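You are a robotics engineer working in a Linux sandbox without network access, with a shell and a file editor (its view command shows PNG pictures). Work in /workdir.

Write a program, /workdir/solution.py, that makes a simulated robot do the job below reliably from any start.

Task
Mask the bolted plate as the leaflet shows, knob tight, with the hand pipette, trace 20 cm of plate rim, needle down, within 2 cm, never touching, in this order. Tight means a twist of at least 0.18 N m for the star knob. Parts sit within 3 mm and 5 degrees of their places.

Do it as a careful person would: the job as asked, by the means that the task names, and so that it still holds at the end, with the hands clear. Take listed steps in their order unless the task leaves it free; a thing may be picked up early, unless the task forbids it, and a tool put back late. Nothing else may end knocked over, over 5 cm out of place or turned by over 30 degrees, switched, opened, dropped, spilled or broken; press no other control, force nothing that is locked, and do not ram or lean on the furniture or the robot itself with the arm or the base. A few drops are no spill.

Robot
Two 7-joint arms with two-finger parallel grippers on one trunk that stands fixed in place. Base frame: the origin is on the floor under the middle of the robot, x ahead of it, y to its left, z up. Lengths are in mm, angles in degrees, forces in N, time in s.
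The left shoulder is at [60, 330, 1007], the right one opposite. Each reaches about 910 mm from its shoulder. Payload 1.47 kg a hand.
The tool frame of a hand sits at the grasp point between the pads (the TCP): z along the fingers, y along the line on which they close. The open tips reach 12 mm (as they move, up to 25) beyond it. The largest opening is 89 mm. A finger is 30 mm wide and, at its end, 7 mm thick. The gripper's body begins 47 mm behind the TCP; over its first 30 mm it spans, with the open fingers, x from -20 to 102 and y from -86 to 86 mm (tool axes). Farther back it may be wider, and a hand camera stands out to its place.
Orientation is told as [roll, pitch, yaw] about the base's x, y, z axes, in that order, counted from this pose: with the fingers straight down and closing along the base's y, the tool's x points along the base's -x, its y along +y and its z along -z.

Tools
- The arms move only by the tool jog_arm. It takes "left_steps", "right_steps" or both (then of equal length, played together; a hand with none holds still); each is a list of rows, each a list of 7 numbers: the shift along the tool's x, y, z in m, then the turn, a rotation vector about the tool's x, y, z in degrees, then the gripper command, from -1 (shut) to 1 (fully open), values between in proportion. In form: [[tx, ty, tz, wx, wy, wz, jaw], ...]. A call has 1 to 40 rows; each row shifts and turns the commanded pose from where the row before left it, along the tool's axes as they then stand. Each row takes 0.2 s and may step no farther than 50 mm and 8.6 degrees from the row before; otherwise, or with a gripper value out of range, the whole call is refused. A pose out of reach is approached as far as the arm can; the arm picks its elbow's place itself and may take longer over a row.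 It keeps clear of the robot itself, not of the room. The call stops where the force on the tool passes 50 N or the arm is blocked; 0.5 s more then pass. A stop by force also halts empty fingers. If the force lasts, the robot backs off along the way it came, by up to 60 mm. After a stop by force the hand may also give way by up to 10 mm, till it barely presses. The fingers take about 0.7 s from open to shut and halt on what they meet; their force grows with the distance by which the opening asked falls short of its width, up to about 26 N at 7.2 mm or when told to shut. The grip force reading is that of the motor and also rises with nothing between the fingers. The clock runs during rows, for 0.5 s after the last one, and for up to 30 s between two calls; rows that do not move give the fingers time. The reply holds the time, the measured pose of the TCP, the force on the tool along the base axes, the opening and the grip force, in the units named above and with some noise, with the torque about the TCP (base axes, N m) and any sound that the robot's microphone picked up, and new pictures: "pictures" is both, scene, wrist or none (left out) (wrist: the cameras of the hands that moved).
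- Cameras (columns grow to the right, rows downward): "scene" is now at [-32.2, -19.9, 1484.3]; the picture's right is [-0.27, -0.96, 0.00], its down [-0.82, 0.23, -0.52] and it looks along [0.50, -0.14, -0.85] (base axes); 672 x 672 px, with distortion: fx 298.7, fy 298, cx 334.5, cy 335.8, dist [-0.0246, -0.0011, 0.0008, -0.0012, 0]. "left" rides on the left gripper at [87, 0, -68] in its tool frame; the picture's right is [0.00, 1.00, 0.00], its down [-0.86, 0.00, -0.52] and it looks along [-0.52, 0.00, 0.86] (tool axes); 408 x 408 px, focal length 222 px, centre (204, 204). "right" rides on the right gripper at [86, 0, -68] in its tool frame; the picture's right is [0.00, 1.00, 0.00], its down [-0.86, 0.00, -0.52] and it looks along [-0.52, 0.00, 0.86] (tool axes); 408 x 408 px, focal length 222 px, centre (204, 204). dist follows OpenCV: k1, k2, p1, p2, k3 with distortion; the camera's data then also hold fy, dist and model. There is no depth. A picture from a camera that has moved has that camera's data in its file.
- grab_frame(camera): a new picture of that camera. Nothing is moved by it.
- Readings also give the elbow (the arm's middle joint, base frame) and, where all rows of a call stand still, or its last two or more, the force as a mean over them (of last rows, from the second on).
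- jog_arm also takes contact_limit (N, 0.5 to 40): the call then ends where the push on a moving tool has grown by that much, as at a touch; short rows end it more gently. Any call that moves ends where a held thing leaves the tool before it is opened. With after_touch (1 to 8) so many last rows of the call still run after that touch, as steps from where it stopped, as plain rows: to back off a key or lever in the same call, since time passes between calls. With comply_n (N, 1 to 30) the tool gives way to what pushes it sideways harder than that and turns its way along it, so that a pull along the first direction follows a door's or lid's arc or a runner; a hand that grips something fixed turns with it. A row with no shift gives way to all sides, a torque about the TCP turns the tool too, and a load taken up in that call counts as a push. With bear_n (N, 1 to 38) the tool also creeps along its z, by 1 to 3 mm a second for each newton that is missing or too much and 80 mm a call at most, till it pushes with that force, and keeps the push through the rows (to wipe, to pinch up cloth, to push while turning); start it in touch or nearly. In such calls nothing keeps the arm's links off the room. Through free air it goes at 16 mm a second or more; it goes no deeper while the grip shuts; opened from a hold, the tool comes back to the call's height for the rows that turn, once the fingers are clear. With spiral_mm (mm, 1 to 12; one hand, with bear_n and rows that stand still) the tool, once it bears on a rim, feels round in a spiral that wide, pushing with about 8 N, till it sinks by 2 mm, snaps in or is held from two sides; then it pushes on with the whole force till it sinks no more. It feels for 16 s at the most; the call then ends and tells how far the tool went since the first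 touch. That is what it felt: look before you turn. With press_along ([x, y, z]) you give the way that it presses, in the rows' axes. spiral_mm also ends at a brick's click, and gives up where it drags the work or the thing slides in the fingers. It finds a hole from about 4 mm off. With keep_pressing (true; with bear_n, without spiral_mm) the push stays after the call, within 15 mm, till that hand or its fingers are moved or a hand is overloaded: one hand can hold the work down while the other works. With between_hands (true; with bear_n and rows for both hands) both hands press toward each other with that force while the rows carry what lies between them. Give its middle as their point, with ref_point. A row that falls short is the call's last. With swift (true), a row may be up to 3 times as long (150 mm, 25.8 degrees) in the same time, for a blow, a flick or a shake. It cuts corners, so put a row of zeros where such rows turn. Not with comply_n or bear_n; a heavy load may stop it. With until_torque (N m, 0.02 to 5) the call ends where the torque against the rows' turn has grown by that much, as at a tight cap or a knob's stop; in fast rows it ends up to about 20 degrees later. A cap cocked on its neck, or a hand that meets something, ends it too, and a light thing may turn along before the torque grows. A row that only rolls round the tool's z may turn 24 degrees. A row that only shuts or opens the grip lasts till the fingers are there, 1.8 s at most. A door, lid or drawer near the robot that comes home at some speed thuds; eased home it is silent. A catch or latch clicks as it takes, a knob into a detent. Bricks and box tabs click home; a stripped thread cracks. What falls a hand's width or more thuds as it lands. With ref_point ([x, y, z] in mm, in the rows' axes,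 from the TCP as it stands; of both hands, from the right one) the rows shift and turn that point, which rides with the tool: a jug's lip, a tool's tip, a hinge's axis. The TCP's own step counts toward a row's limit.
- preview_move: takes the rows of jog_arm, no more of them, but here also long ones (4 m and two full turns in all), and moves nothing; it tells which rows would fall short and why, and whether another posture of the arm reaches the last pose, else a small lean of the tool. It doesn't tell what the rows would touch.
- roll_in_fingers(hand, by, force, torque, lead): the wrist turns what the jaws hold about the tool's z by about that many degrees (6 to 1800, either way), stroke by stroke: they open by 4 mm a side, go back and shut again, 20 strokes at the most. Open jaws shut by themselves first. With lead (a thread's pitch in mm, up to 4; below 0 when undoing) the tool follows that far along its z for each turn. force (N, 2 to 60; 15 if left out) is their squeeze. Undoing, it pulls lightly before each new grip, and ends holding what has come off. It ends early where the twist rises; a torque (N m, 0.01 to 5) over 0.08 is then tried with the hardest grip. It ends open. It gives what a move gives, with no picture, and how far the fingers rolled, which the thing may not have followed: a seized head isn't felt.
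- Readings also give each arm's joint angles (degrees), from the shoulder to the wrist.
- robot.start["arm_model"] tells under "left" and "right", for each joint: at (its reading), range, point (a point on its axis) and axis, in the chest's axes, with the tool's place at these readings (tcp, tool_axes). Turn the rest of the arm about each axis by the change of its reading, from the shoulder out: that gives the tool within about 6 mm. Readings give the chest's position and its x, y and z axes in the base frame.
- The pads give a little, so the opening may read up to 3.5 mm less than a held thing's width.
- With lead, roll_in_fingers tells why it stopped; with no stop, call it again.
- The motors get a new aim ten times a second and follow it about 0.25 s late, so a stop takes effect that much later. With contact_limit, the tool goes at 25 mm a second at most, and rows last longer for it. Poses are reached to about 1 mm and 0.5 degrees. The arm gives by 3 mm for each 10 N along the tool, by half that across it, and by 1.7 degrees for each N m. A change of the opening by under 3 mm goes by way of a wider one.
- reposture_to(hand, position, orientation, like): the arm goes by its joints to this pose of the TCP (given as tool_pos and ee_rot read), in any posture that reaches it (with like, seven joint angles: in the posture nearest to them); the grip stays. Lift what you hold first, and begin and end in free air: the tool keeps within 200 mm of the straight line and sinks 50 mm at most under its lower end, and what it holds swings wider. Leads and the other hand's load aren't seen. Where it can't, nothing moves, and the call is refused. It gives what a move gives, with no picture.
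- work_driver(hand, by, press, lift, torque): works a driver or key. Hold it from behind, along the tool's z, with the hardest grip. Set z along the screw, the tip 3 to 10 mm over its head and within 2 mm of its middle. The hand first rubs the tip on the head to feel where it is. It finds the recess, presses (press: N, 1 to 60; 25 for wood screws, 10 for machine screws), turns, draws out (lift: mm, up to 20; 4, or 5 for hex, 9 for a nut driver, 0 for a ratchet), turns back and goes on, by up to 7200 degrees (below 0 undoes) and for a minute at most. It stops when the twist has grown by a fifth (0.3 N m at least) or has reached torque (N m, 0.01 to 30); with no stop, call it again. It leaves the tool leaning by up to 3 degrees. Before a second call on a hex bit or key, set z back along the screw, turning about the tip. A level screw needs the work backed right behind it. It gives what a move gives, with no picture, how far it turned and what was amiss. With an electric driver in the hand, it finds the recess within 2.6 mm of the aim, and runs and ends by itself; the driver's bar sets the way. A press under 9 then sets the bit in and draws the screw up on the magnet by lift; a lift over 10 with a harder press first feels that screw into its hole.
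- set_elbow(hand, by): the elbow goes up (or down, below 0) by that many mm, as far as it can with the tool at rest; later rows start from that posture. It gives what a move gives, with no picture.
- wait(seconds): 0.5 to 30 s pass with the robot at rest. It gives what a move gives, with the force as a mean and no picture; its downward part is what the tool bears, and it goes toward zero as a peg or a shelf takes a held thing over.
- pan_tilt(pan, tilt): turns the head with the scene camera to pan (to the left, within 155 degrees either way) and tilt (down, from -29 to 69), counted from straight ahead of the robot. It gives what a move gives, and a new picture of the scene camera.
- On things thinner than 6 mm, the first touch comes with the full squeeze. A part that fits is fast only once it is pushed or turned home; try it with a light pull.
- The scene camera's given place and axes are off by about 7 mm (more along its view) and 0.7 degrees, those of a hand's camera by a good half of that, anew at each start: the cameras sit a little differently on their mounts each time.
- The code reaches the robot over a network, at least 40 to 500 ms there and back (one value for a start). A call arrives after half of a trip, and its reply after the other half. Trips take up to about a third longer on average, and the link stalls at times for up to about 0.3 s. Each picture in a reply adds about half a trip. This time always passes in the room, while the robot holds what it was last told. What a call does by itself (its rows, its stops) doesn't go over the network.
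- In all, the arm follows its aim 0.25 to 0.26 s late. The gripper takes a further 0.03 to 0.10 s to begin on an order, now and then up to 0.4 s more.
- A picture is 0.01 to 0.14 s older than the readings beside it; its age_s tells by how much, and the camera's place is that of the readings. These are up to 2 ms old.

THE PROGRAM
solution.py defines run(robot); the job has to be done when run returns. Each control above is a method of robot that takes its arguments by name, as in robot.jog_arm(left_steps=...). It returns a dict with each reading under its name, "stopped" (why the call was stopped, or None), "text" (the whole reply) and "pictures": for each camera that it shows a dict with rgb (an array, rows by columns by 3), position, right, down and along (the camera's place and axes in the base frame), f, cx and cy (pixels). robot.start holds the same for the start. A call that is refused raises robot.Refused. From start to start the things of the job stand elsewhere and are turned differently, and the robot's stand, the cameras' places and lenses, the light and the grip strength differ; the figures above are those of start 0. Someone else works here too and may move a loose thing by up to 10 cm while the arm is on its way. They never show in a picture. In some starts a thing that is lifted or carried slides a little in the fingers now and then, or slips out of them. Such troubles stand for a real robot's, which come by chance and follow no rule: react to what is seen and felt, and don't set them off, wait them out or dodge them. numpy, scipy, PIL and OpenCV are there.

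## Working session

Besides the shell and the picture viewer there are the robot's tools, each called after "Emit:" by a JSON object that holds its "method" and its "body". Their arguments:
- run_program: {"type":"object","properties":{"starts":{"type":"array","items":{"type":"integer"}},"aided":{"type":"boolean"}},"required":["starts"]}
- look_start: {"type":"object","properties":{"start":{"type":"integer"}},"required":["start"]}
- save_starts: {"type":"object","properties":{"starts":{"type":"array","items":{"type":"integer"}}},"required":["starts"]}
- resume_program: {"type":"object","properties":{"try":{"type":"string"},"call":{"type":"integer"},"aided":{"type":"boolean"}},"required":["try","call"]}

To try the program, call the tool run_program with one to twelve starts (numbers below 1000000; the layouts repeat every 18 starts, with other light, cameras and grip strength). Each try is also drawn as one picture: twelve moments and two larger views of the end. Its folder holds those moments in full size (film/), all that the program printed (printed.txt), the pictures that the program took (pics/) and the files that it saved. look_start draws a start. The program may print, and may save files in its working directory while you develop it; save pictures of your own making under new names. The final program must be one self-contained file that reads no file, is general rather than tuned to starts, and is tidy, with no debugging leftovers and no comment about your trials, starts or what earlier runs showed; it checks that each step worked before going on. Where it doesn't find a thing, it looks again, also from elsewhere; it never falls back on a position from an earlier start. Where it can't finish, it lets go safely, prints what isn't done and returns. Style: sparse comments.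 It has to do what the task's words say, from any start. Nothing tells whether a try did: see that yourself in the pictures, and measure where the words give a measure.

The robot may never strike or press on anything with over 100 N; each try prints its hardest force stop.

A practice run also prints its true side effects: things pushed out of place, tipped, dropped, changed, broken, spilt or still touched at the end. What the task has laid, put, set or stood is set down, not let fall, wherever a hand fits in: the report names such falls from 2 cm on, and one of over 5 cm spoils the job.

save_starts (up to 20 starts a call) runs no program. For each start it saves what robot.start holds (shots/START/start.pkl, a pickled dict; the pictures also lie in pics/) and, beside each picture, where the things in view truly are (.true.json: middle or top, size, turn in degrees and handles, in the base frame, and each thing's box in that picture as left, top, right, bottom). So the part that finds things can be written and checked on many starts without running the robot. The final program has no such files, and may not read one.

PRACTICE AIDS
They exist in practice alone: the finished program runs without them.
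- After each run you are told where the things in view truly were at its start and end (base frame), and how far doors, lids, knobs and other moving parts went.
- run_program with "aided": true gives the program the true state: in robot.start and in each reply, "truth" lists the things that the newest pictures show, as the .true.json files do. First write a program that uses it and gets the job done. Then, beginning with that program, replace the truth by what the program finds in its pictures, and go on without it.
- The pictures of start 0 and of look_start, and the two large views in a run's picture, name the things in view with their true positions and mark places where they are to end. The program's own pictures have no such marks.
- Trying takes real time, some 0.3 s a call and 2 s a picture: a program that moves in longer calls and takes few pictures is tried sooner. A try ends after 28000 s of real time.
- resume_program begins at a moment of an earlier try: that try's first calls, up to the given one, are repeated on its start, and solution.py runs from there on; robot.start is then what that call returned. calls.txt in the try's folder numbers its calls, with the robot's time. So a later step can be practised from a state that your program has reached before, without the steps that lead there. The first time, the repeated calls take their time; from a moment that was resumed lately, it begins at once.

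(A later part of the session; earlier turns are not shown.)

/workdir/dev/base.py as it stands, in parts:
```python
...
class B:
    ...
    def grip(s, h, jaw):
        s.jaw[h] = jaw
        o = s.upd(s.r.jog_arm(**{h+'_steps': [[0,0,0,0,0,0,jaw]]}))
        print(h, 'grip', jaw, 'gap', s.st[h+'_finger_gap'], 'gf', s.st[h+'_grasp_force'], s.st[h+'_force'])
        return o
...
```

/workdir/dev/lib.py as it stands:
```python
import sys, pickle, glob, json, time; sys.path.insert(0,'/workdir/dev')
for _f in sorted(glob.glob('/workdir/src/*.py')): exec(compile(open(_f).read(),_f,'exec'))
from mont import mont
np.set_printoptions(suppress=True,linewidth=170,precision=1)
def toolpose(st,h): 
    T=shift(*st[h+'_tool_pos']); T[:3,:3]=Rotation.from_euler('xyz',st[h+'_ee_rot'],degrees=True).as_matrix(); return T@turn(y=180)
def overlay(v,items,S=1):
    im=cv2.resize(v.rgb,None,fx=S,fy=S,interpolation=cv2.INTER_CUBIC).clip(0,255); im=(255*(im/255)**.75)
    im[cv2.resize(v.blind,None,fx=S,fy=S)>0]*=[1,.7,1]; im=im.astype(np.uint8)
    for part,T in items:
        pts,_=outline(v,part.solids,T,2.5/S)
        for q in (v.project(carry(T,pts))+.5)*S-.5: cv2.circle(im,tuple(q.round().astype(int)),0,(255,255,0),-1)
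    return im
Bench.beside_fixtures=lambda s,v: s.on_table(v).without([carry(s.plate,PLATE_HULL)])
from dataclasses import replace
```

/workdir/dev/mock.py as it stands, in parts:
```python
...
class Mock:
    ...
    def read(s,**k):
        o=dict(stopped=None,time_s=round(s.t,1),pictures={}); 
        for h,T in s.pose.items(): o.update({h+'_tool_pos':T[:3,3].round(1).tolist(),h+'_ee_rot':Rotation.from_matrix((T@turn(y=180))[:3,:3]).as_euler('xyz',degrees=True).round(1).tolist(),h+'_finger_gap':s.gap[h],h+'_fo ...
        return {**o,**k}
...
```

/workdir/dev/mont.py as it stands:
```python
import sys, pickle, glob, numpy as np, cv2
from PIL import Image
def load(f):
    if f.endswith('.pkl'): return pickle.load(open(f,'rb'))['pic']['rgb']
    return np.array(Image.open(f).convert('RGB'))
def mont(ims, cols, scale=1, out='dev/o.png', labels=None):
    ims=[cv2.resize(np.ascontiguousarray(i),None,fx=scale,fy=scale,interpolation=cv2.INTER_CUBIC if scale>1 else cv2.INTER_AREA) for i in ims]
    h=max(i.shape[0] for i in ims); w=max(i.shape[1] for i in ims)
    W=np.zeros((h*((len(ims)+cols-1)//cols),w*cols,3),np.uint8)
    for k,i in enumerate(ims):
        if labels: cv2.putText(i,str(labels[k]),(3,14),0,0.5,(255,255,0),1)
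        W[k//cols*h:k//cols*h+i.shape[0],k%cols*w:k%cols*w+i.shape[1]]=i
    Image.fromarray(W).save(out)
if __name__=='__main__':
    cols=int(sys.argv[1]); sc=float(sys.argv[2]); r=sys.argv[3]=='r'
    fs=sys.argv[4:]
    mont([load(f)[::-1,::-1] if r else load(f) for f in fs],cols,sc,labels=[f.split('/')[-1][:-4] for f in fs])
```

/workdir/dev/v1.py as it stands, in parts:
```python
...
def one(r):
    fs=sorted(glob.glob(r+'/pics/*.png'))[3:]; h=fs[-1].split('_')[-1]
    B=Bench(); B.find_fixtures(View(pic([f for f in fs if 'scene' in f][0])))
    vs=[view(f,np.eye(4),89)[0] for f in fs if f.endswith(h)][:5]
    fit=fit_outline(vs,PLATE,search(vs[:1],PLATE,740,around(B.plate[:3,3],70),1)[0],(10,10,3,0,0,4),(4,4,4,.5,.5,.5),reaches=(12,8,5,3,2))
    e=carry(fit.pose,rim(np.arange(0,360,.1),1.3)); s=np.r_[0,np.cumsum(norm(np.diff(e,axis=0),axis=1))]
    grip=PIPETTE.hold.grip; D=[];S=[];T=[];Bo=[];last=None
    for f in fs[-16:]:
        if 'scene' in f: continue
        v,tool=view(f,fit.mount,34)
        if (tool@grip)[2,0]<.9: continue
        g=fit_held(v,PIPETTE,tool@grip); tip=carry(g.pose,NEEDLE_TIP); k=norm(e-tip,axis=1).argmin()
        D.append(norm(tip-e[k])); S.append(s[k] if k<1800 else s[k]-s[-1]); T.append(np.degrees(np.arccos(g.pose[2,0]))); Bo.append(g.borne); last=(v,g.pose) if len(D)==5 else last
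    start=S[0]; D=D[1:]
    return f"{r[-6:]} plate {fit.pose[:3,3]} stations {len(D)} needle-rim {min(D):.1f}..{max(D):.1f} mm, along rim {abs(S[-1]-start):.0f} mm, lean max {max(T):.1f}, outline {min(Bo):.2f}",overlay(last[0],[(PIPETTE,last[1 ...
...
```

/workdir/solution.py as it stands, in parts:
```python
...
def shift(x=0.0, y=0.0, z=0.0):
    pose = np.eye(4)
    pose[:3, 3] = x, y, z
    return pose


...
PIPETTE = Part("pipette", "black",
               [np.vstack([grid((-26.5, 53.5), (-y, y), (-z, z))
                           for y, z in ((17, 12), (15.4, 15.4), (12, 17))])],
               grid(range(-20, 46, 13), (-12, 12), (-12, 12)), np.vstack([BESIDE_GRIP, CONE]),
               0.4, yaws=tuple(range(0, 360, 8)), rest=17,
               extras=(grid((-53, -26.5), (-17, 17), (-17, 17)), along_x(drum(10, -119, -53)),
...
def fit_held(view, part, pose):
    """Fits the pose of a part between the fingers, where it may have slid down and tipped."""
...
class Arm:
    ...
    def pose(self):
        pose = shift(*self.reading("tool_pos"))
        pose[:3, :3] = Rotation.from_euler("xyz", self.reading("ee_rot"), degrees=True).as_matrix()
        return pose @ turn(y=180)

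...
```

View /workdir/dev/o.png

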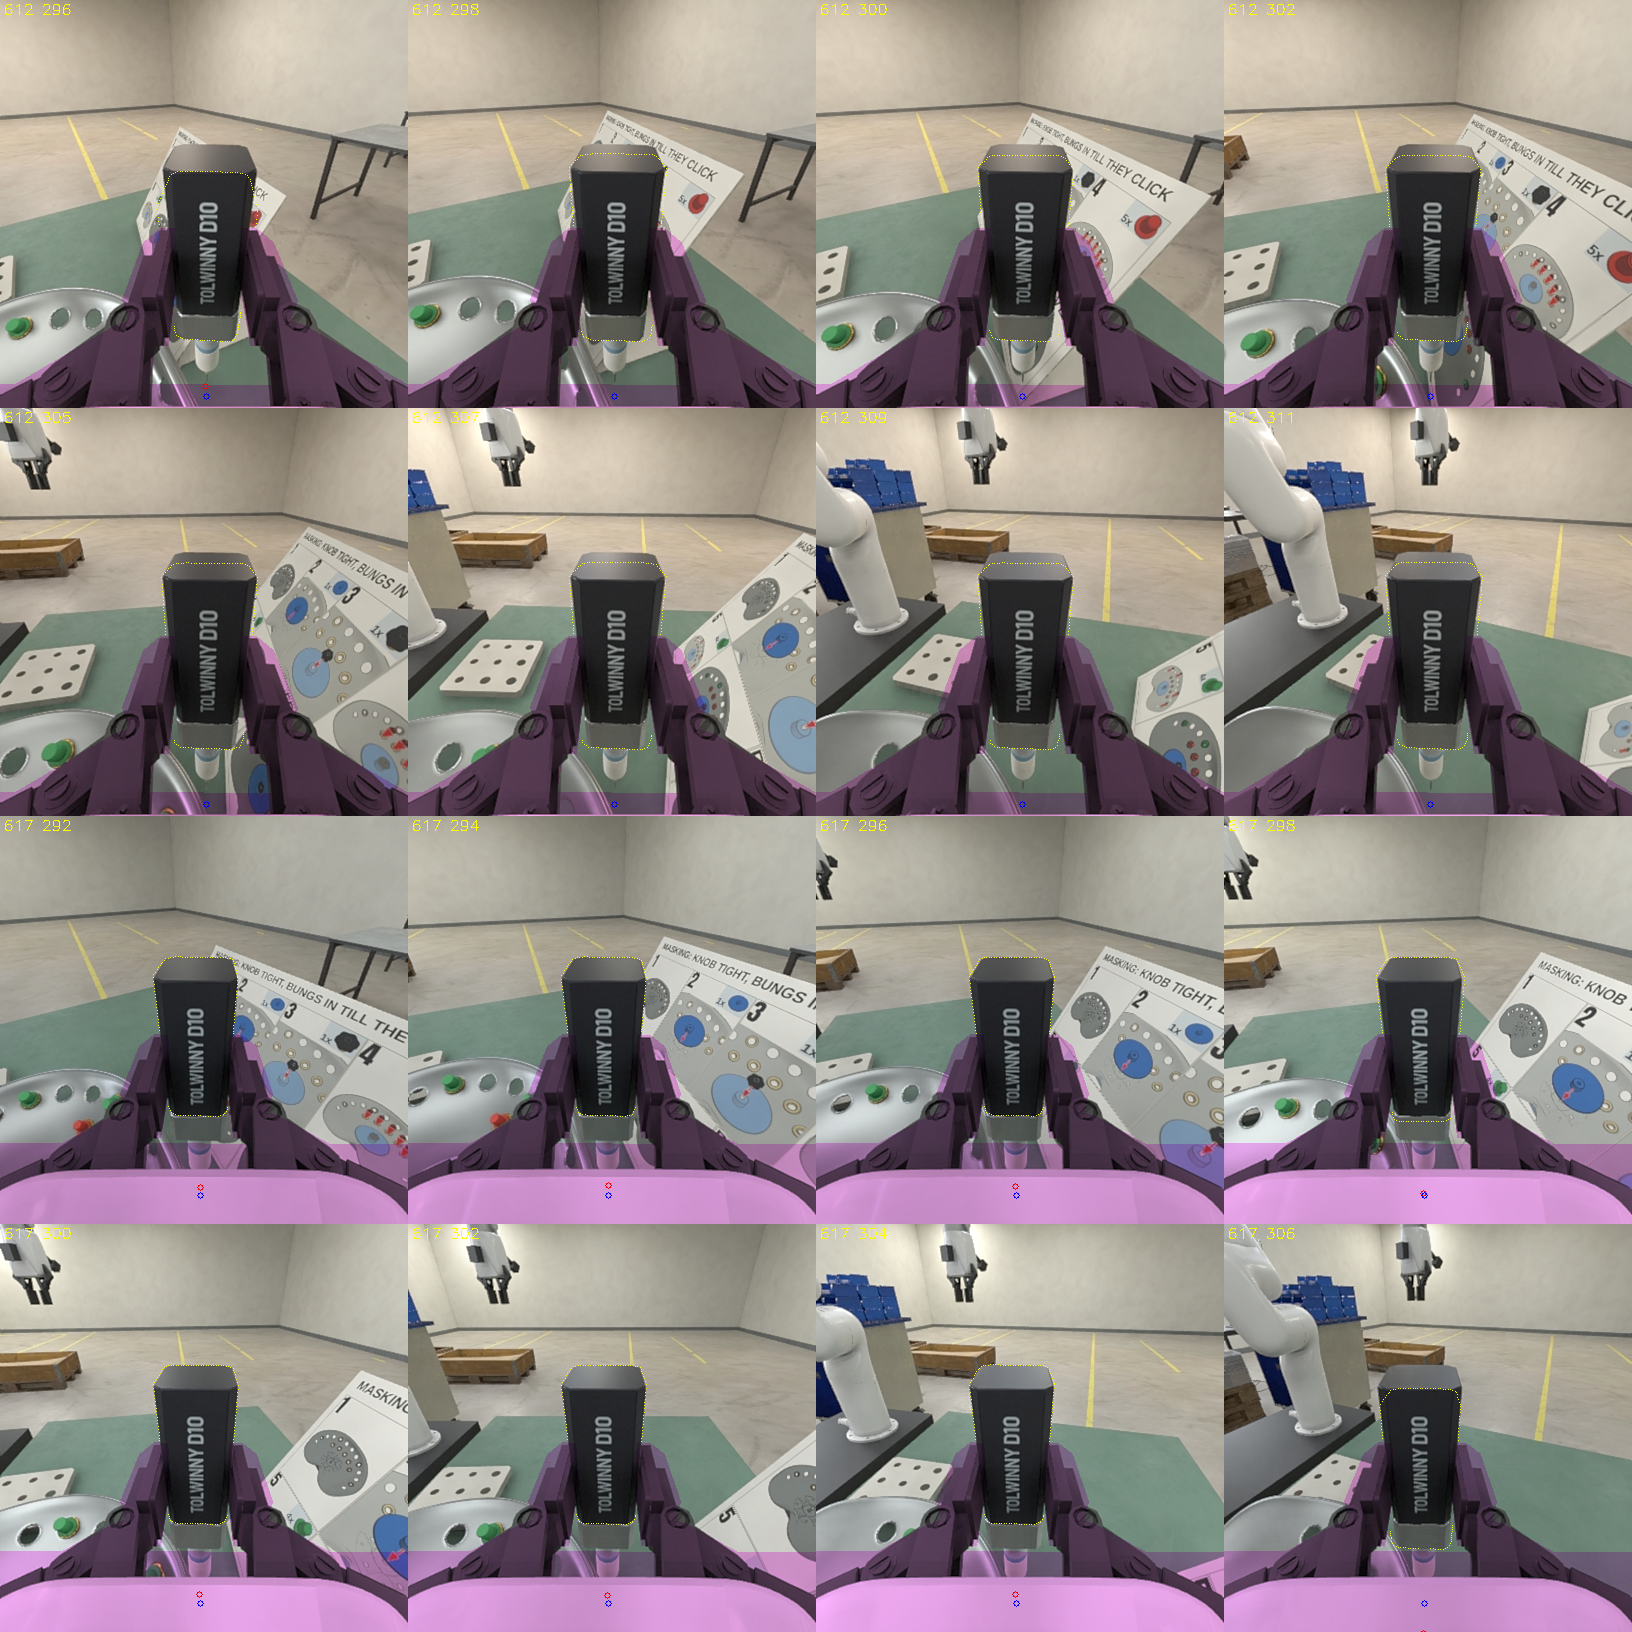

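```bash
cd /workdir; python3 - <<'E'
s=open('dev/v1.py').read()
s=s.replace("g=fit_held(v,PIPETTE,tool@grip);","g=max((fit_held(v,PIPETTE,tool@grip@shift(z=z)) for z in (0,-9)),key=lambda f:f.borne);").replace("np.arccos(g.pose[2,0])","np.arccos(min(g.pose[2,0],1))")
open('dev/v1.py','w').write(s)
E
timeout 560 python3 dev/v1.py 'runs/037_start*'; cmp solution.py runs/037_start609/solution.py && echo same file; grep -n "#" solution.py; grep -n -E "open\(|pickle|json|truth|print\(" solution.py; awk 'length>100' solution.py | wc -l
```

```text
art609 plate [ 413.9 -149.9  739.7] stations 7 needle-rim 9.5..11.2 mm, along rim 269 mm, lean max 1.0, outline 0.78
art610 plate [ 413.5 -150.6  739.5] stations 7 needle-rim 9.5..11.7 mm, along rim 272 mm, lean max 0.7, outline 0.74
art611 plate [ 413.9 -150.2  739. ] stations 7 needle-rim 8.9..10.2 mm, along rim 272 mm, lean max 1.1, outline 0.79
art612 plate [ 413.8 -150.1  739.6] stations 7 needle-rim 10.1..11.3 mm, along rim 273 mm, lean max 0.5, outline 0.71
art613 plate [ 413.7 -150.7  739.6] stations 7 needle-rim 8.5..12.6 mm, along rim 275 mm, lean max 0.9, outline 0.77
art614 plate [ 413.6 -150.2  739.4] stations 7 needle-rim 9.9..11.0 mm, along rim 273 mm, lean max 0.7, outline 0.73
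art615 plate [563.8 -99.8 739.6] stations 7 needle-rim 7.9..12.1 mm, along rim 271 mm, lean max 0.9, outline 0.76
art616 plate [ 463.9 -300.2  739.5] stations 7 needle-rim 8.3..11.2 mm, along rim 274 mm, lean max 0.7, outline 0.73
art617 plate [ 413.6 -150.2  739.7] stations 7 needle-rim 9.7..11.2 mm, along rim 278 mm, lean max 1.8, outline 0.68
art618 plate [ 413.3 -150.9  739.6] stations 7 needle-rim 7.5..11.1 mm, along rim 271 mm, lean max 2.0, outline 0.69
art619 plate [ 412.7 -150.6  739.4] stations 7 needle-rim 9.9..11.7 mm, along rim 272 mm, lean max 0.8, outline 0.72
art620 plate [ 413.3 -150.   740.1] stations 7 needle-rim 9.6..10.3 mm, along rim 273 mm, lean max 0.7, outline 0.73
same file
34:# Geometry
110:# The things
128:    solids: list            # the convex pieces that have this colour
129:    inside: np.ndarray      # points that show this colour
130:    around: np.ndarray      # points that do not
133:    rest: float = 0.0       # height of the origin over the table
134:    extras: tuple = ()      # pieces of other colours
135:    width: float = 0.0      # finger gap when it is held
140:    handle: tuple = ()      # height and width of a piece that leaves room for a second hand
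141:    slants: tuple = ()      # further poses between the fingertips in which its top can be held
142:    tumbles: tuple = ()     # how it may lie after a fall, as turns about its z, y and x
143:    faces: tuple = ()       # pieces that stand out against the rest when it is held
144:    play: tuple = (0.3, 0, 3, 0, 4, 0)  # how far a picture may move it between the fingers
344:# Vision
390:        if "black" in colour:  # lettering and glints are closed over
400:        green = cv2.blur(self.purity("green"), (3, 3))  # the table stays green in the shade
599:# The arms
804:# The bench
979:# The job
1026:    # Getting about
1052:    # Looking
1139:            yield from self.spots(*(arm.shoulder for arm in self.arms))  # these hide the most
1173:    # Handling
1305:                fit = Fit(pose, 1.0, None)  # the fingers will tell
1429:    # The steps
1558:                print(f"Trying again: {trouble}.")
1582:        print(f"Stopped: {error}. Not done: {', '.join(name for name, _ in steps)}.")
0
```

View /workdir/dev/o.png

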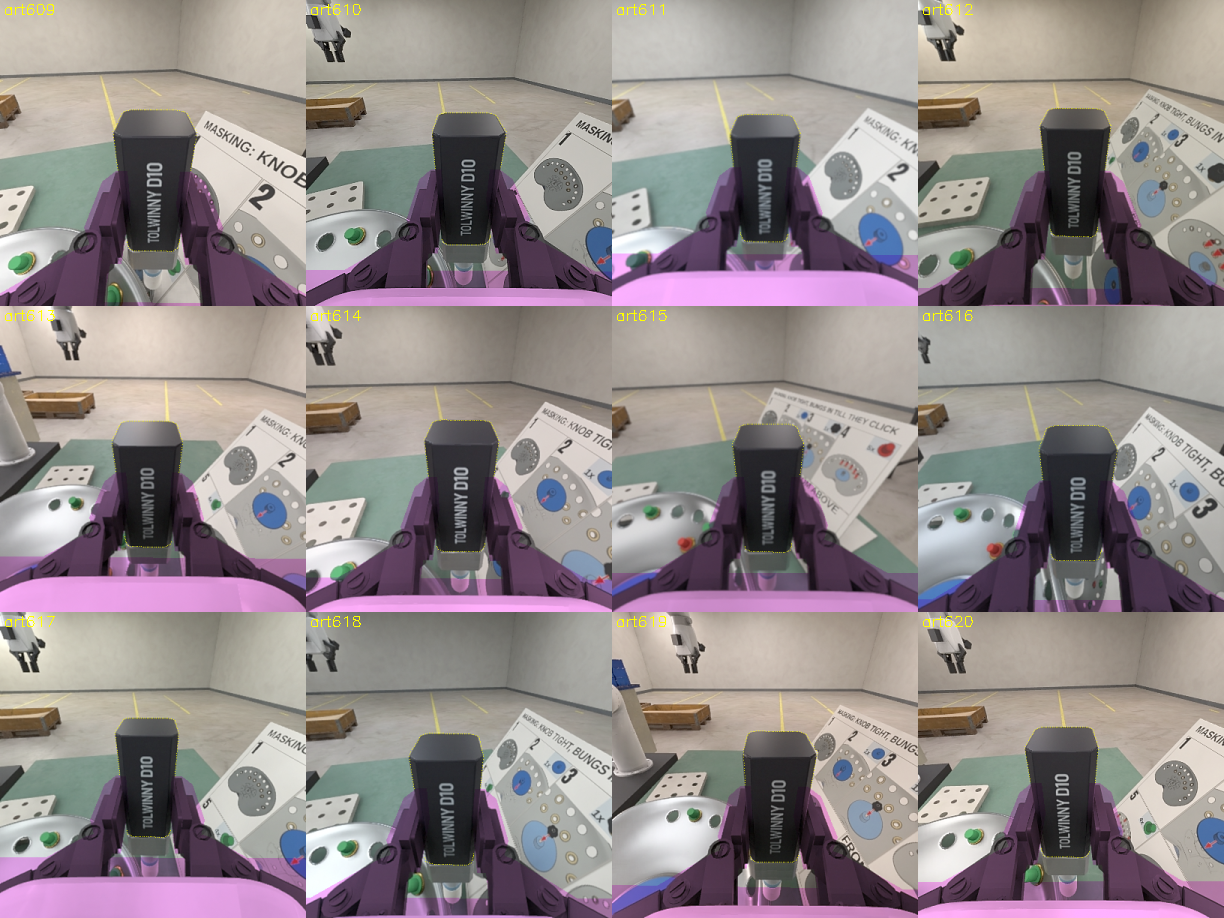

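Emit:
{"method": "run_program", "body": {"starts": [621,622,623,624,625,626,711,712,713,714,715,716]}}

```text
start 621: the program ran to its end; ended at 685 s after 297 calls; force stops 0; side effects: none; picture: runs/038_start621/film.png
truly, at the start (base frame, mm): masking disc middle [525.0, 232.0, 751.0], turned -61.0 degrees; star knob middle [331.0, -487.0, 752.0], turned -68.0 degrees; masking bung middle [271.0, 289.0, 762.0], turned -84.0 degrees; masking bung middle [276.0, 241.0, 762.0], turned -84.0 degrees; masking bung middle [281.0, 194.0, 762.0], turned -84.0 degrees; masking bung middle [319.0, 294.0, 762.0], turned -84.0 degrees; masking bung middle [324.0, 247.0, 762.0], turned -84.0 degrees; masking bung middle [329.0, 199.0, 762.0], turned -84.0 degrees; masking bung middle [366.0, 300.0, 762.0], turned -84.0 degrees; masking bung middle [372.0, 252.0, 762.0], turned -84.0 degrees; masking bung middle [377.0, 204.0, 762.0], turned -84.0 degrees; hand pipette middle [487.0, -480.0, 757.0], turned -114.0 degrees; bolted seat plate middle [413.0, -150.0, 791.0], turned -90.0 degrees; leaflet middle [664.0, -111.0, 873.0], turned -102.0 degrees; plug rack middle [324.0, 247.0, 748.0], turned -84.0 degrees
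truly, at the end (base frame, mm): masking disc middle [415.0, -151.0, 784.0], turned -74.0 degrees; star knob middle [415.0, -150.0, 807.0], turned -57.0 degrees; masking bung middle [490.0, -54.0, 790.0], turned -170.0 degrees; masking bung middle [524.0, -150.0, 790.0], turned -171.0 degrees; masking bung middle [515.0, -98.0, 790.0], turned -129.0 degrees; masking bung middle [490.0, -246.0, 790.0], turned -114.0 degrees; masking bung middle [515.0, -202.0, 790.0], turned -177.0 degrees; masking bung middle [541.0, -53.0, 810.0], turned -44.0 degrees; masking bung middle [427.0, -331.0, 812.0], turned -158.0 degrees; masking bung middle [427.0, 31.0, 812.0], turned -82.0 degrees; masking bung middle [541.0, -247.0, 810.0], turned -83.0 degrees; hand pipette middle [486.0, -479.0, 757.0], turned -114.0 degrees; bolted seat plate middle [413.0, -150.0, 791.0], turned -90.0 degrees

start 622: the program ran to its end; ended at 770 s after 307 calls; force stops 0; side effects: none; picture: runs/038_start622/film.png
truly, at the start (base frame, mm): masking disc middle [516.0, 213.0, 751.0], turned -100.0 degrees; star knob middle [383.0, -547.0, 752.0], turned -103.0 degrees; masking bung middle [283.0, 300.0, 762.0], turned -101.0 degrees; masking bung middle [274.0, 252.0, 762.0], turned -101.0 degrees; masking bung middle [266.0, 205.0, 762.0], turned -101.0 degrees; masking bung middle [330.0, 291.0, 762.0], turned -101.0 degrees; masking bung middle [322.0, 244.0, 762.0], turned -101.0 degrees; masking bung middle [313.0, 196.0, 762.0], turned -101.0 degrees; masking bung middle [378.0, 282.0, 762.0], turned -101.0 degrees; masking bung middle [369.0, 235.0, 762.0], turned -101.0 degrees; masking bung middle [360.0, 188.0, 762.0], turned -101.0 degrees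; hand pipette middle [340.0, -478.0, 757.0], turned -97.0 degrees; bolted seat plate middle [413.0, -150.0, 791.0], turned -90.0 degrees; plug rack middle [322.0, 244.0, 748.0], turned -101.0 degrees; leaflet middle [746.0, -127.0, 873.0], turned -94.0 degrees
truly, at the end (base frame, mm): masking disc middle [415.0, -150.0, 784.0], turned -114.0 degrees; star knob middle [415.0, -150.0, 807.0], turned -58.0 degrees; masking bung middle [490.0, -246.0, 790.0], turned -173.0 degrees; masking bung middle [515.0, -98.0, 790.0], turned 168.0 degrees; masking bung middle [524.0, -150.0, 790.0], turned -174.0 degrees; masking bung middle [490.0, -54.0, 790.0], turned -130.0 degrees; masking bung middle [515.0, -202.0, 790.0], turned 171.0 degrees; masking bung middle [541.0, -53.0, 810.0], turned -57.0 degrees; masking bung middle [427.0, -331.0, 812.0], turned -148.0 degrees; masking bung middle [427.0, 31.0, 812.0], turned -133.0 degrees; masking bung middle [541.0, -247.0, 810.0], turned -81.0 degrees; hand pipette middle [341.0, -479.0, 757.0], turned -97.0 degrees; bolted seat plate middle [413.0, -150.0, 791.0], turned -90.0 degrees

start 623: the program ran to its end; ended at 671 s after 299 calls; force stops 0; side effects: none; picture: runs/038_start623/film.png
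truly, at the start (base frame, mm): masking disc middle [617.0, 208.0, 751.0], turned -90.0 degrees; star knob middle [421.0, -554.0, 752.0], turned -65.0 degrees; masking bung middle [280.0, 272.0, 762.0], turned -109.0 degrees; masking bung middle [265.0, 226.0, 762.0], turned -109.0 degrees; masking bung middle [250.0, 181.0, 762.0], turned -109.0 degrees; masking bung middle [326.0, 256.0, 762.0], turned -109.0 degrees; masking bung middle [311.0, 211.0, 762.0], turned -109.0 degrees; masking bung middle [295.0, 165.0, 762.0], turned -109.0 degrees; masking bung middle [371.0, 241.0, 762.0], turned -109.0 degrees; masking bung middle [356.0, 196.0, 762.0], turned -109.0 degrees; masking bung middle [341.0, 150.0, 762.0], turned -109.0 degrees; hand pipette middle [461.0, -434.0, 757.0], turned -57.0 degrees; bolted seat plate middle [413.0, -150.0, 791.0], turned -90.0 degrees; plug rack middle [311.0, 211.0, 748.0], turned -109.0 degrees
truly, at the end (base frame, mm): masking disc middle [415.0, -149.0, 784.0], turned -89.0 degrees; star knob middle [415.0, -150.0, 807.0], turned -60.0 degrees; masking bung middle [490.0, -54.0, 790.0], turned 175.0 degrees; masking bung middle [524.0, -150.0, 790.0], turned 159.0 degrees; masking bung middle [515.0, -98.0, 790.0], turned 159.0 degrees; masking bung middle [490.0, -246.0, 790.0], turned 178.0 degrees; masking bung middle [515.0, -202.0, 790.0], turned 161.0 degrees; masking bung middle [541.0, -247.0, 810.0], turned -145.0 degrees; masking bung middle [427.0, -331.0, 812.0], turned -154.0 degrees; masking bung middle [541.0, -53.0, 810.0], turned -131.0 degrees; masking bung middle [427.0, 31.0, 812.0], turned -140.0 degrees; hand pipette middle [460.0, -430.0, 757.0], turned -58.0 degrees; bolted seat plate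 middle [413.0, -150.0, 791.0], turned -90.0 degrees

start 624: the program ran to its end; ended at 702 s after 308 calls; force stops 0; side effects: none; picture: runs/038_start624/film.png
truly, at the start (base frame, mm): masking disc middle [512.0, 129.0, 751.0], turned -91.0 degrees; star knob middle [270.0, -530.0, 752.0], turned -84.0 degrees; masking bung middle [244.0, 288.0, 762.0], turned -85.0 degrees; masking bung middle [248.0, 240.0, 762.0], turned -85.0 degrees; masking bung middle [252.0, 192.0, 762.0], turned -85.0 degrees; masking bung middle [292.0, 292.0, 762.0], turned -85.0 degrees; masking bung middle [296.0, 244.0, 762.0], turned -85.0 degrees; masking bung middle [300.0, 196.0, 762.0], turned -85.0 degrees; masking bung middle [340.0, 296.0, 762.0], turned -85.0 degrees; masking bung middle [344.0, 248.0, 762.0], turned -85.0 degrees; masking bung middle [348.0, 200.0, 762.0], turned -85.0 degrees; hand pipette middle [440.0, -471.0, 757.0], turned -72.0 degrees; bolted seat plate middle [413.0, -150.0, 791.0], turned -90.0 degrees; leaflet middle [756.0, 13.0, 873.0], turned -97.0 degrees; plug rack middle [296.0, 244.0, 748.0], turned -85.0 degrees
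truly, at the end (base frame, mm): masking disc middle [415.0, -150.0, 784.0], turned -167.0 degrees; star knob middle [415.0, -150.0, 807.0], turned -57.0 degrees; masking bung middle [490.0, -54.0, 790.0], turned -128.0 degrees; masking bung middle [524.0, -150.0, 790.0], turned -174.0 degrees; masking bung middle [515.0, -98.0, 790.0], turned -113.0 degrees; masking bung middle [490.0, -246.0, 790.0], turned -174.0 degrees; masking bung middle [515.0, -202.0, 790.0], turned -158.0 degrees; masking bung middle [541.0, -53.0, 810.0], turned -92.0 degrees; masking bung middle [427.0, -331.0, 812.0], turned -173.0 degrees; masking bung middle [427.0, 31.0, 812.0], turned -82.0 degrees; masking bung middle [541.0, -247.0, 810.0], turned -166.0 degrees; hand pipette middle [438.0, -470.0, 757.0], turned -72.0 degrees; bolted seat plate middle [413.0, -150.0, 791.0], turned -90.0 degrees

start 625: the program ran to its end; ended at 773 s after 322 calls; force stops 0; side effects: none; picture: runs/038_start625/film.png
truly, at the start (base frame, mm): masking disc middle [548.0, 166.0, 751.0], turned -116.0 degrees; star knob middle [249.0, -452.0, 752.0], turned -54.0 degrees; masking bung middle [258.0, 283.0, 762.0], turned -76.0 degrees; masking bung middle [269.0, 237.0, 762.0], turned -76.0 degrees; masking bung middle [280.0, 190.0, 762.0], turned -76.0 degrees; masking bung middle [305.0, 295.0, 762.0], turned -76.0 degrees; masking bung middle [316.0, 248.0, 762.0], turned -76.0 degrees; masking bung middle [327.0, 201.0, 762.0], turned -76.0 degrees; masking bung middle [351.0, 306.0, 762.0], turned -76.0 degrees; masking bung middle [362.0, 259.0, 762.0], turned -76.0 degrees; masking bung middle [374.0, 213.0, 762.0], turned -76.0 degrees; hand pipette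 middle [448.0, -443.0, 757.0], turned -59.0 degrees; bolted seat plate middle [413.0, -150.0, 791.0], turned -90.0 degrees; plug rack middle [316.0, 248.0, 748.0], turned -76.0 degrees; leaflet middle [705.0, -176.0, 873.0], turned -80.0 degrees
truly, at the end (base frame, mm): masking disc middle [415.0, -150.0, 784.0], turned -134.0 degrees; star knob middle [415.0, -150.0, 807.0], turned -56.0 degrees; masking bung middle [490.0, -54.0, 790.0], turned -120.0 degrees; masking bung middle [524.0, -150.0, 790.0], turned -164.0 degrees; masking bung middle [515.0, -98.0, 790.0], turned -137.0 degrees; masking bung middle [490.0, -246.0, 790.0], turned -136.0 degrees; masking bung middle [515.0, -202.0, 790.0], turned -121.0 degrees; masking bung middle [541.0, -53.0, 810.0], turned -86.0 degrees; masking bung middle [427.0, -331.0, 812.0], turned -152.0 degrees; masking bung middle [427.0, 31.0, 812.0], turned -91.0 degrees; masking bung middle [541.0, -247.0, 810.0], turned -173.0 degrees; hand pipette middle [447.0, -442.0, 757.0], turned -59.0 degrees; bolted seat plate middle [413.0, -150.0, 791.0], turned -90.0 degrees

start 626: the program ran to its end; ended at 649 s after 278 calls; force stops 0; side effects: none; picture: runs/038_start626/film.png
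truly, at the start (base frame, mm): masking disc middle [507.0, 192.0, 751.0], turned -85.0 degrees; star knob middle [418.0, -589.0, 752.0], turned -117.0 degrees; masking bung middle [284.0, 254.0, 762.0], turned -95.0 degrees; masking bung middle [279.0, 206.0, 762.0], turned -95.0 degrees; masking bung middle [275.0, 158.0, 762.0], turned -95.0 degrees; masking bung middle [332.0, 250.0, 762.0], turned -95.0 degrees; masking bung middle [327.0, 202.0, 762.0], turned -95.0 degrees; masking bung middle [323.0, 154.0, 762.0], turned -95.0 degrees; masking bung middle [379.0, 245.0, 762.0], turned -95.0 degrees; masking bung middle [375.0, 197.0, 762.0], turned -95.0 degrees; masking bung middle [371.0, 150.0, 762.0], turned -95.0 degrees; hand pipette middle [338.0, -466.0, 757.0], turned -97.0 degrees; bolted seat plate middle [413.0, -150.0, 791.0], turned -90.0 degrees; plug rack middle [327.0, 202.0, 748.0], turned -95.0 degrees; leaflet middle [737.0, -14.0, 873.0], turned -86.0 degrees
truly, at the end (base frame, mm): masking disc middle [416.0, -150.0, 784.0], turned -100.0 degrees; star knob middle [415.0, -150.0, 807.0], turned -117.0 degrees; masking bung middle [490.0, -54.0, 790.0], turned -123.0 degrees; masking bung middle [524.0, -150.0, 790.0], turned -169.0 degrees; masking bung middle [515.0, -202.0, 790.0], turned -169.0 degrees; masking bung middle [490.0, -246.0, 790.0], turned 175.0 degrees; masking bung middle [515.0, -98.0, 790.0], turned 174.0 degrees; masking bung middle [541.0, -247.0, 810.0], turned 141.0 degrees; masking bung middle [427.0, -331.0, 812.0], turned -156.0 degrees; masking bung middle [541.0, -53.0, 810.0], turned -115.0 degrees; masking bung middle [427.0, 31.0, 812.0], turned -127.0 degrees; hand pipette middle [340.0, -464.0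, 757.0], turned -97.0 degrees; bolted seat plate middle [413.0, -150.0, 791.0], turned -90.0 degrees

start 711: the program ran to its end; ended at 731 s after 288 calls; force stops 0; side effects: none; picture: runs/038_start711/film.png
truly, at the start (base frame, mm): masking disc middle [525.0, 232.0, 751.0], turned -61.0 degrees; star knob middle [331.0, -487.0, 752.0], turned -68.0 degrees; masking bung middle [271.0, 289.0, 762.0], turned -84.0 degrees; masking bung middle [276.0, 241.0, 762.0], turned -84.0 degrees; masking bung middle [281.0, 194.0, 762.0], turned -84.0 degrees; masking bung middle [319.0, 294.0, 762.0], turned -84.0 degrees; masking bung middle [324.0, 247.0, 762.0], turned -84.0 degrees; masking bung middle [329.0, 199.0, 762.0], turned -84.0 degrees; masking bung middle [366.0, 300.0, 762.0], turned -84.0 degrees; masking bung middle [372.0, 252.0, 762.0], turned -84.0 degrees; masking bung middle [377.0, 204.0, 762.0], turned -84.0 degrees; hand pipette middle [487.0, -480.0, 757.0], turned -114.0 degrees; bolted seat plate middle [413.0, -150.0, 791.0], turned -90.0 degrees; leaflet middle [664.0, -111.0, 873.0], turned -102.0 degrees; plug rack middle [324.0, 247.0, 748.0], turned -84.0 degrees
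truly, at the end (base frame, mm): masking disc middle [416.0, -150.0, 784.0], turned -61.0 degrees; star knob middle [415.0, -150.0, 807.0], turned 171.0 degrees; masking bung middle [490.0, -54.0, 790.0], turned -127.0 degrees; masking bung middle [524.0, -150.0, 790.0], turned -172.0 degrees; masking bung middle [515.0, -98.0, 790.0], turned -146.0 degrees; masking bung middle [490.0, -246.0, 790.0], turned -131.0 degrees; masking bung middle [515.0, -202.0, 790.0], turned -156.0 degrees; masking bung middle [541.0, -53.0, 810.0], turned -45.0 degrees; masking bung middle [427.0, -331.0, 812.0], turned -131.0 degrees; masking bung middle [427.0, 31.0, 812.0], turned -86.0 degrees; masking bung middle [541.0, -247.0, 810.0], turned -64.0 degrees; hand pipette middle [485.0, -481.0, 757.0], turned -114.0 degrees; bolted seat plate middle [413.0, -150.0, 791.0], turned -90.0 degrees

start 712: the program ran to its end; ended at 703 s after 291 calls; force stops 1, the hardest at 50 N; side effects: none; picture: runs/038_start712/film.png
truly, at the start (base frame, mm): masking disc middle [516.0, 213.0, 751.0], turned -100.0 degrees; star knob middle [383.0, -547.0, 752.0], turned -103.0 degrees; masking bung middle [283.0, 300.0, 762.0], turned -101.0 degrees; masking bung middle [274.0, 252.0, 762.0], turned -101.0 degrees; masking bung middle [266.0, 205.0, 762.0], turned -101.0 degrees; masking bung middle [330.0, 291.0, 762.0], turned -101.0 degrees; masking bung middle [322.0, 244.0, 762.0], turned -101.0 degrees; masking bung middle [313.0, 196.0, 762.0], turned -101.0 degrees; masking bung middle [378.0, 282.0, 762.0], turned -101.0 degrees; masking bung middle [369.0, 235.0, 762.0], turned -101.0 degrees; masking bung middle [360.0, 188.0, 762.0], turned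 -101.0 degrees; hand pipette middle [340.0, -478.0, 757.0], turned -97.0 degrees; bolted seat plate middle [413.0, -150.0, 791.0], turned -90.0 degrees; plug rack middle [322.0, 244.0, 748.0], turned -101.0 degrees; leaflet middle [746.0, -127.0, 873.0], turned -94.0 degrees
truly, at the end (base frame, mm): masking disc middle [415.0, -151.0, 784.0], turned -100.0 degrees; star knob middle [415.0, -150.0, 807.0], turned -58.0 degrees; masking bung middle [490.0, -246.0, 790.0], turned -159.0 degrees; masking bung middle [515.0, -98.0, 790.0], turned 169.0 degrees; masking bung middle [524.0, -150.0, 790.0], turned -175.0 degrees; masking bung middle [490.0, -54.0, 790.0], turned -176.0 degrees; masking bung middle [515.0, -202.0, 790.0], turned -158.0 degrees; masking bung middle [541.0, -247.0, 810.0], turned -107.0 degrees; masking bung middle [427.0, 31.0, 812.0], turned -177.0 degrees; masking bung middle [427.0, -331.0, 812.0], turned -161.0 degrees; masking bung middle [541.0, -53.0, 810.0], turned -162.0 degrees; hand pipette middle [339.0, -478.0, 757.0], turned -97.0 degrees; bolted seat plate middle [413.0, -150.0, 791.0], turned -90.0 degrees

start 713: the program ran to its end; ended at 738 s after 332 calls; force stops 0; side effects: none; picture: runs/038_start713/film.png
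truly, at the start (base frame, mm): masking disc middle [617.0, 208.0, 751.0], turned -90.0 degrees; star knob middle [420.0, -554.0, 752.0], turned -65.0 degrees; masking bung middle [281.0, 272.0, 762.0], turned -109.0 degrees; masking bung middle [265.0, 226.0, 762.0], turned -109.0 degrees; masking bung middle [250.0, 181.0, 762.0], turned -109.0 degrees; masking bung middle [326.0, 256.0, 762.0], turned -109.0 degrees; masking bung middle [311.0, 211.0, 762.0], turned -109.0 degrees; masking bung middle [295.0, 165.0, 762.0], turned -109.0 degrees; masking bung middle [372.0, 241.0, 762.0], turned -109.0 degrees; masking bung middle [356.0, 196.0, 762.0], turned -109.0 degrees; masking bung middle [341.0, 150.0, 762.0], turned -109.0 degrees; hand pipette middle [461.0, -434.0, 757.0], turned -57.0 degrees; bolted seat plate middle [413.0, -150.0, 791.0], turned -90.0 degrees; plug rack middle [311.0, 211.0, 748.0], turned -109.0 degrees
truly, at the end (base frame, mm): masking disc middle [416.0, -150.0, 784.0], turned -119.0 degrees; star knob middle [415.0, -150.0, 807.0], turned -57.0 degrees; masking bung middle [490.0, -54.0, 790.0], turned -109.0 degrees; masking bung middle [524.0, -150.0, 790.0], turned 176.0 degrees; masking bung middle [515.0, -98.0, 790.0], turned -121.0 degrees; masking bung middle [490.0, -246.0, 790.0], turned 178.0 degrees; masking bung middle [515.0, -202.0, 790.0], turned 162.0 degrees; masking bung middle [541.0, -247.0, 810.0], turned -145.0 degrees; masking bung middle [427.0, -331.0, 812.0], turned 178.0 degrees; masking bung middle [541.0, -53.0, 810.0], turned -130.0 degrees; masking bung middle [427.0, 31.0, 812.0], turned -156.0 degrees; hand pipette middle [459.0, -431.0, 757.0], turned -57.0 degrees; bolted seat plate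 middle [413.0, -150.0, 791.0], turned -90.0 degrees
Trying again: the red bung does not sit in its place.

start 714: the program ran to its end; ended at 742 s after 299 calls; force stops 0; side effects: none; picture: runs/038_start714/film.png
truly, at the start (base frame, mm): masking disc middle [512.0, 129.0, 751.0], turned -91.0 degrees; star knob middle [270.0, -530.0, 752.0], turned -84.0 degrees; masking bung middle [244.0, 288.0, 762.0], turned -85.0 degrees; masking bung middle [248.0, 240.0, 762.0], turned -85.0 degrees; masking bung middle [252.0, 192.0, 762.0], turned -85.0 degrees; masking bung middle [292.0, 292.0, 762.0], turned -85.0 degrees; masking bung middle [296.0, 244.0, 762.0], turned -85.0 degrees; masking bung middle [300.0, 196.0, 762.0], turned -85.0 degrees; masking bung middle [340.0, 296.0, 762.0], turned -85.0 degrees; masking bung middle [344.0, 248.0, 762.0], turned -85.0 degrees; masking bung middle [348.0, 200.0, 762.0], turned -85.0 degrees; hand pipette middle [440.0, -471.0, 757.0], turned -72.0 degrees; bolted seat plate middle [413.0, -150.0, 791.0], turned -90.0 degrees; plug rack middle [296.0, 244.0, 748.0], turned -85.0 degrees; leaflet middle [756.0, 13.0, 873.0], turned -97.0 degrees
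truly, at the end (base frame, mm): masking disc middle [415.0, -151.0, 784.0], turned -167.0 degrees; star knob middle [415.0, -150.0, 807.0], turned -58.0 degrees; masking bung middle [490.0, -54.0, 790.0], turned -175.0 degrees; masking bung middle [524.0, -150.0, 790.0], turned -165.0 degrees; masking bung middle [515.0, -98.0, 790.0], turned -175.0 degrees; masking bung middle [490.0, -246.0, 790.0], turned -172.0 degrees; masking bung middle [515.0, -202.0, 790.0], turned -146.0 degrees; masking bung middle [541.0, -53.0, 810.0], turned -90.0 degrees; masking bung middle [427.0, -331.0, 812.0], turned -160.0 degrees; masking bung middle [427.0, 31.0, 812.0], turned -108.0 degrees; masking bung middle [541.0, -247.0, 810.0], turned -155.0 degrees; hand pipette middle [440.0, -472.0, 757.0], turned -72.0 degrees; bolted seat plate middle [413.0, -150.0, 791.0], turned -90.0 degrees

start 715: the program ran to its end; ended at 817 s after 305 calls; force stops 0; side effects: none; picture: runs/038_start715/film.png
truly, at the start (base frame, mm): masking disc middle [548.0, 166.0, 751.0], turned -116.0 degrees; star knob middle [249.0, -452.0, 752.0], turned -54.0 degrees; masking bung middle [258.0, 283.0, 762.0], turned -76.0 degrees; masking bung middle [269.0, 237.0, 762.0], turned -76.0 degrees; masking bung middle [280.0, 190.0, 762.0], turned -76.0 degrees; masking bung middle [305.0, 295.0, 762.0], turned -76.0 degrees; masking bung middle [316.0, 248.0, 762.0], turned -76.0 degrees; masking bung middle [327.0, 201.0, 762.0], turned -76.0 degrees; masking bung middle [351.0, 306.0, 762.0], turned -76.0 degrees; masking bung middle [362.0, 259.0, 762.0], turned -76.0 degrees; masking bung middle [374.0, 213.0, 762.0], turned -76.0 degrees; hand pipette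 middle [448.0, -443.0, 757.0], turned -59.0 degrees; bolted seat plate middle [413.0, -150.0, 791.0], turned -90.0 degrees; plug rack middle [316.0, 248.0, 748.0], turned -76.0 degrees; leaflet middle [705.0, -176.0, 873.0], turned -80.0 degrees
truly, at the end (base frame, mm): masking disc middle [415.0, -150.0, 784.0], turned -131.0 degrees; star knob middle [415.0, -150.0, 807.0], turned -58.0 degrees; masking bung middle [490.0, -54.0, 790.0], turned -121.0 degrees; masking bung middle [524.0, -150.0, 790.0], turned -166.0 degrees; masking bung middle [515.0, -98.0, 790.0], turned -105.0 degrees; masking bung middle [490.0, -246.0, 790.0], turned -123.0 degrees; masking bung middle [515.0, -202.0, 790.0], turned -149.0 degrees; masking bung middle [541.0, -53.0, 810.0], turned -84.0 degrees; masking bung middle [427.0, -331.0, 812.0], turned -166.0 degrees; masking bung middle [427.0, 31.0, 812.0], turned -58.0 degrees; masking bung middle [541.0, -247.0, 810.0], turned -174.0 degrees; hand pipette middle [448.0, -442.0, 757.0], turned -59.0 degrees; bolted seat plate middle [413.0, -150.0, 791.0], turned -90.0 degrees

start 716: the program ran to its end; ended at 709 s after 311 calls; force stops 0; side effects: none; picture: runs/038_start716/film.png
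truly, at the start (base frame, mm): masking disc middle [507.0, 192.0, 751.0], turned -85.0 degrees; star knob middle [418.0, -589.0, 752.0], turned -117.0 degrees; masking bung middle [284.0, 254.0, 762.0], turned -95.0 degrees; masking bung middle [279.0, 206.0, 762.0], turned -95.0 degrees; masking bung middle [275.0, 158.0, 762.0], turned -95.0 degrees; masking bung middle [332.0, 250.0, 762.0], turned -95.0 degrees; masking bung middle [327.0, 202.0, 762.0], turned -95.0 degrees; masking bung middle [323.0, 154.0, 762.0], turned -95.0 degrees; masking bung middle [379.0, 245.0, 762.0], turned -95.0 degrees; masking bung middle [375.0, 197.0, 762.0], turned -95.0 degrees; masking bung middle [371.0, 150.0, 762.0], turned -95.0 degrees; hand pipette middle [338.0, -466.0, 757.0], turned -97.0 degrees; bolted seat plate middle [413.0, -150.0, 791.0], turned -90.0 degrees; plug rack middle [327.0, 202.0, 748.0], turned -95.0 degrees; leaflet middle [737.0, -14.0, 873.0], turned -86.0 degrees
truly, at the end (base frame, mm): masking disc middle [415.0, -149.0, 784.0], turned -101.0 degrees; star knob middle [415.0, -150.0, 807.0], turned -120.0 degrees; masking bung middle [490.0, -54.0, 790.0], turned -121.0 degrees; masking bung middle [524.0, -150.0, 790.0], turned -167.0 degrees; masking bung middle [515.0, -98.0, 790.0], turned -139.0 degrees; masking bung middle [490.0, -246.0, 790.0], turned -166.0 degrees; masking bung middle [515.0, -202.0, 790.0], turned -153.0 degrees; masking bung middle [541.0, -247.0, 810.0], turned 140.0 degrees; masking bung middle [427.0, -331.0, 812.0], turned -171.0 degrees; masking bung middle [541.0, -53.0, 810.0], turned -116.0 degrees; masking bung middle [427.0, 31.0, 812.0], turned -173.0 degrees; hand pipette middle [339.0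, -463.0, 757.0], turned -97.0 degrees; bolted seat plate middle [413.0, -150.0, 791.0], turned -90.0 degrees
```

```bash
cd /workdir; timeout 560 python3 dev/v1.py 'runs/038_start*'
```

```text
art621 plate [ 413.7 -150.3  739.5] stations 6 needle-rim 9.5..11.4 mm, along rim 282 mm, lean max 0.9, outline 0.77
art622 plate [ 413.1 -150.7  739.4] stations 7 needle-rim 9.3..11.8 mm, along rim 276 mm, lean max 1.1, outline 0.75
art623 plate [ 413.5 -149.3  739.9] stations 7 needle-rim 7.9..11.7 mm, along rim 270 mm, lean max 1.7, outline 0.72
art624 plate [ 413.4 -150.7  739.5] stations 7 needle-rim 9.9..11.9 mm, along rim 272 mm, lean max 1.3, outline 0.73
art625 plate [ 413.1 -150.1  739.7] stations 7 needle-rim 9.6..13.9 mm, along rim 272 mm, lean max 0.7, outline 0.70
art626 plate [ 413.8 -149.9  739.7] stations 7 needle-rim 9.7..10.7 mm, along rim 273 mm, lean max 0.5, outline 0.73
art711 plate [ 413.2 -150.8  739.8] stations 6 needle-rim 9.2..12.0 mm, along rim 282 mm, lean max 0.8, outline 0.71
art712 plate [ 413.8 -150.   739.6] stations 7 needle-rim 8.9..10.6 mm, along rim 272 mm, lean max 0.4, outline 0.72
art713 plate [ 413.  -150.3  739.6] stations 7 needle-rim 8.4..12.8 mm, along rim 269 mm, lean max 1.0, outline 0.69
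art714 plate [ 413.  -149.8  739.2] stations 7 needle-rim 8.8..11.2 mm, along rim 266 mm, lean max 3.5, outline 0.71
art715 plate [ 413.5 -148.9  739.4] stations 7 needle-rim 9.5..11.3 mm, along rim 273 mm, lean max 0.9, outline 0.74
art716 plate [ 413.8 -150.4  739.3] stations 7 needle-rim 9.3..12.0 mm, along rim 271 mm, lean max 0.9, outline 0.70
```

```bash
cd /workdir; grep -v -E "s (jog_arm|grab_frame|set_elbow|reposture_to)$" runs/038_start712/calls.txt | cut -c1-200; python3 - <<'E'
import re
for s in (712,713):
    L=[l.split() for l in open(f'runs/038_start{s}/calls.txt')]
    print(s,''.join({'jog_arm':'j','grab_frame':'P ','set_elbow':'e','reposture_to':'R','roll_in_fingers':'O'}.get(l[3].strip(':,'),'?') for l in L if len(l)>3))
E
python3 - <<'E'
import glob,json
for f in sorted(glob.glob('/workdir/runs/038_start713/pics/*.json'))[20:62]:
    print(f.split('/')[-1][:5],[round(x) for x in json.load(open(f))['position']],end='; ')
E
```

```text
72 224.5 s roll_in_fingers
73 286.4 s roll_in_fingers
74 321.0 s roll_in_fingers
712 jRjjP RjjP ejP jP jP jP jRjjP ejP jP ejP jP jRjP jjP jjjejP jjjjjjP ejjP jP jjP jjjjP jjjjOOOjP jP jjP jjjjP jjjjjjP jP jjP jjjjP jjjjjjP jP jjP jjjjP jjjjjjjjjP jRjP jjP jjjjP jjjjjjP ejP jjP jjjjP jjjjjjjjjjjjP jP jjP jjjjP jjjjjjjjjP jP jjjP jjjjP jjjjjjjjjP jP jjP jjjjP jjjjjjP ejP jjP jjjjP jjjjjjP jjjRjjP jP jjP jjjP jP jP jP jP jP jP jP jP jjP jjjjjP j
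713 jRjjP RjP ejP jP jP jP jRjjP ejP jP ejP jRjP jRjP jjjP jjP jP jjP jjjjP jjjjjjjjP ejRjP jP jjP jjjjP jjjjOOOjP jP jjP jjjjP jjjjjjjP jP jjjP jjjjP jjjjjjjjjP jP jjjP jjjjP jjjjjjjP jP jjP jjjjP jjjjjjjjP jP jP jP jP jP ejjjP jjjjP jjjjjjP jP jjjP jjjjP jjjjjjjjjjjjjP jP jjjP jjjjP jjjjjjP jP jjP jjjjP jjjjjjP jP jjjP jjjjP jjjjjjP jP jjjP jjjjP jjjjjjjjjjjjP jjP jP jjP jjjP jP jP jP jP jP jP jP jP jjP jjjjjP j
081_l [491, -193, 926]; 088_r [499, -595, 979]; 091_r [491, -604, 895]; 094_r [492, -603, 840]; 100_r [500, -150, 951]; 113_r [485, -100, 950]; 115_r [284, 308, 908]; 118_r [286, 310, 852]; 124_r [548, -148, 951]; 132_r [546, -148, 956]; 135_r [271, 263, 909]; 139_r [272, 264, 853]; 144_r [499, -40, 943]; 155_r [506, -33, 944]; 157_r [333, 297, 909]; 161_r [331, 294, 852]; 167_r [541, -203, 952]; 175_r [539, -202, 956]; 178_r [299, 353, 908]; 181_r [302, 355, 854]; 186_r [508, -24, 952]; 196_r [524, -130, 1008]; 198_r [563, -5, 1009]; 200_r [431, 12, 1008]; 203_r [523, -131, 962]; 205_r [563, -6, 962]; 207_r [432, 10, 961]; 213_r [545, 11, 886]; 218_r [484, 28, 925]; 225_r [489, 51, 929]; 227_r [348, 342, 906]; 232_r [347, 340, 853]; 237_r [532, -213, 946]; 251_r [532, -211, 950]; 254_r [400, 272, 908]; 258_r [397, 271, 854]; 263_r [509, -63, 969]; 270_r [501, -64, 972]; 272_r [377, 186, 905]; 276_r [376, 189, 854]; 281_r [506, -233, 968]; 288_r [499, -231, 973]; 
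```

```bash
cd /workdir; P=runs/038_start713/pics; Q=($(ls runs/038_start712/pics/*.png | tail -n +4)); python3 dev/mont.py 4 .8 n $P/{186,196,213,225}_right.png ${Q[@]:16:4} ${Q[@]:38:2} ${Q[@]:50:2}; ls runs/038_start712/film
```

```text
00_0s.png
01_16s.png
02_51s.png
03_68s.png
04_99s.png
05_119s.png
06_158s.png
07_321s.png
08_407s.png
09_480s.png
10_596s.png
11_703s.png
```

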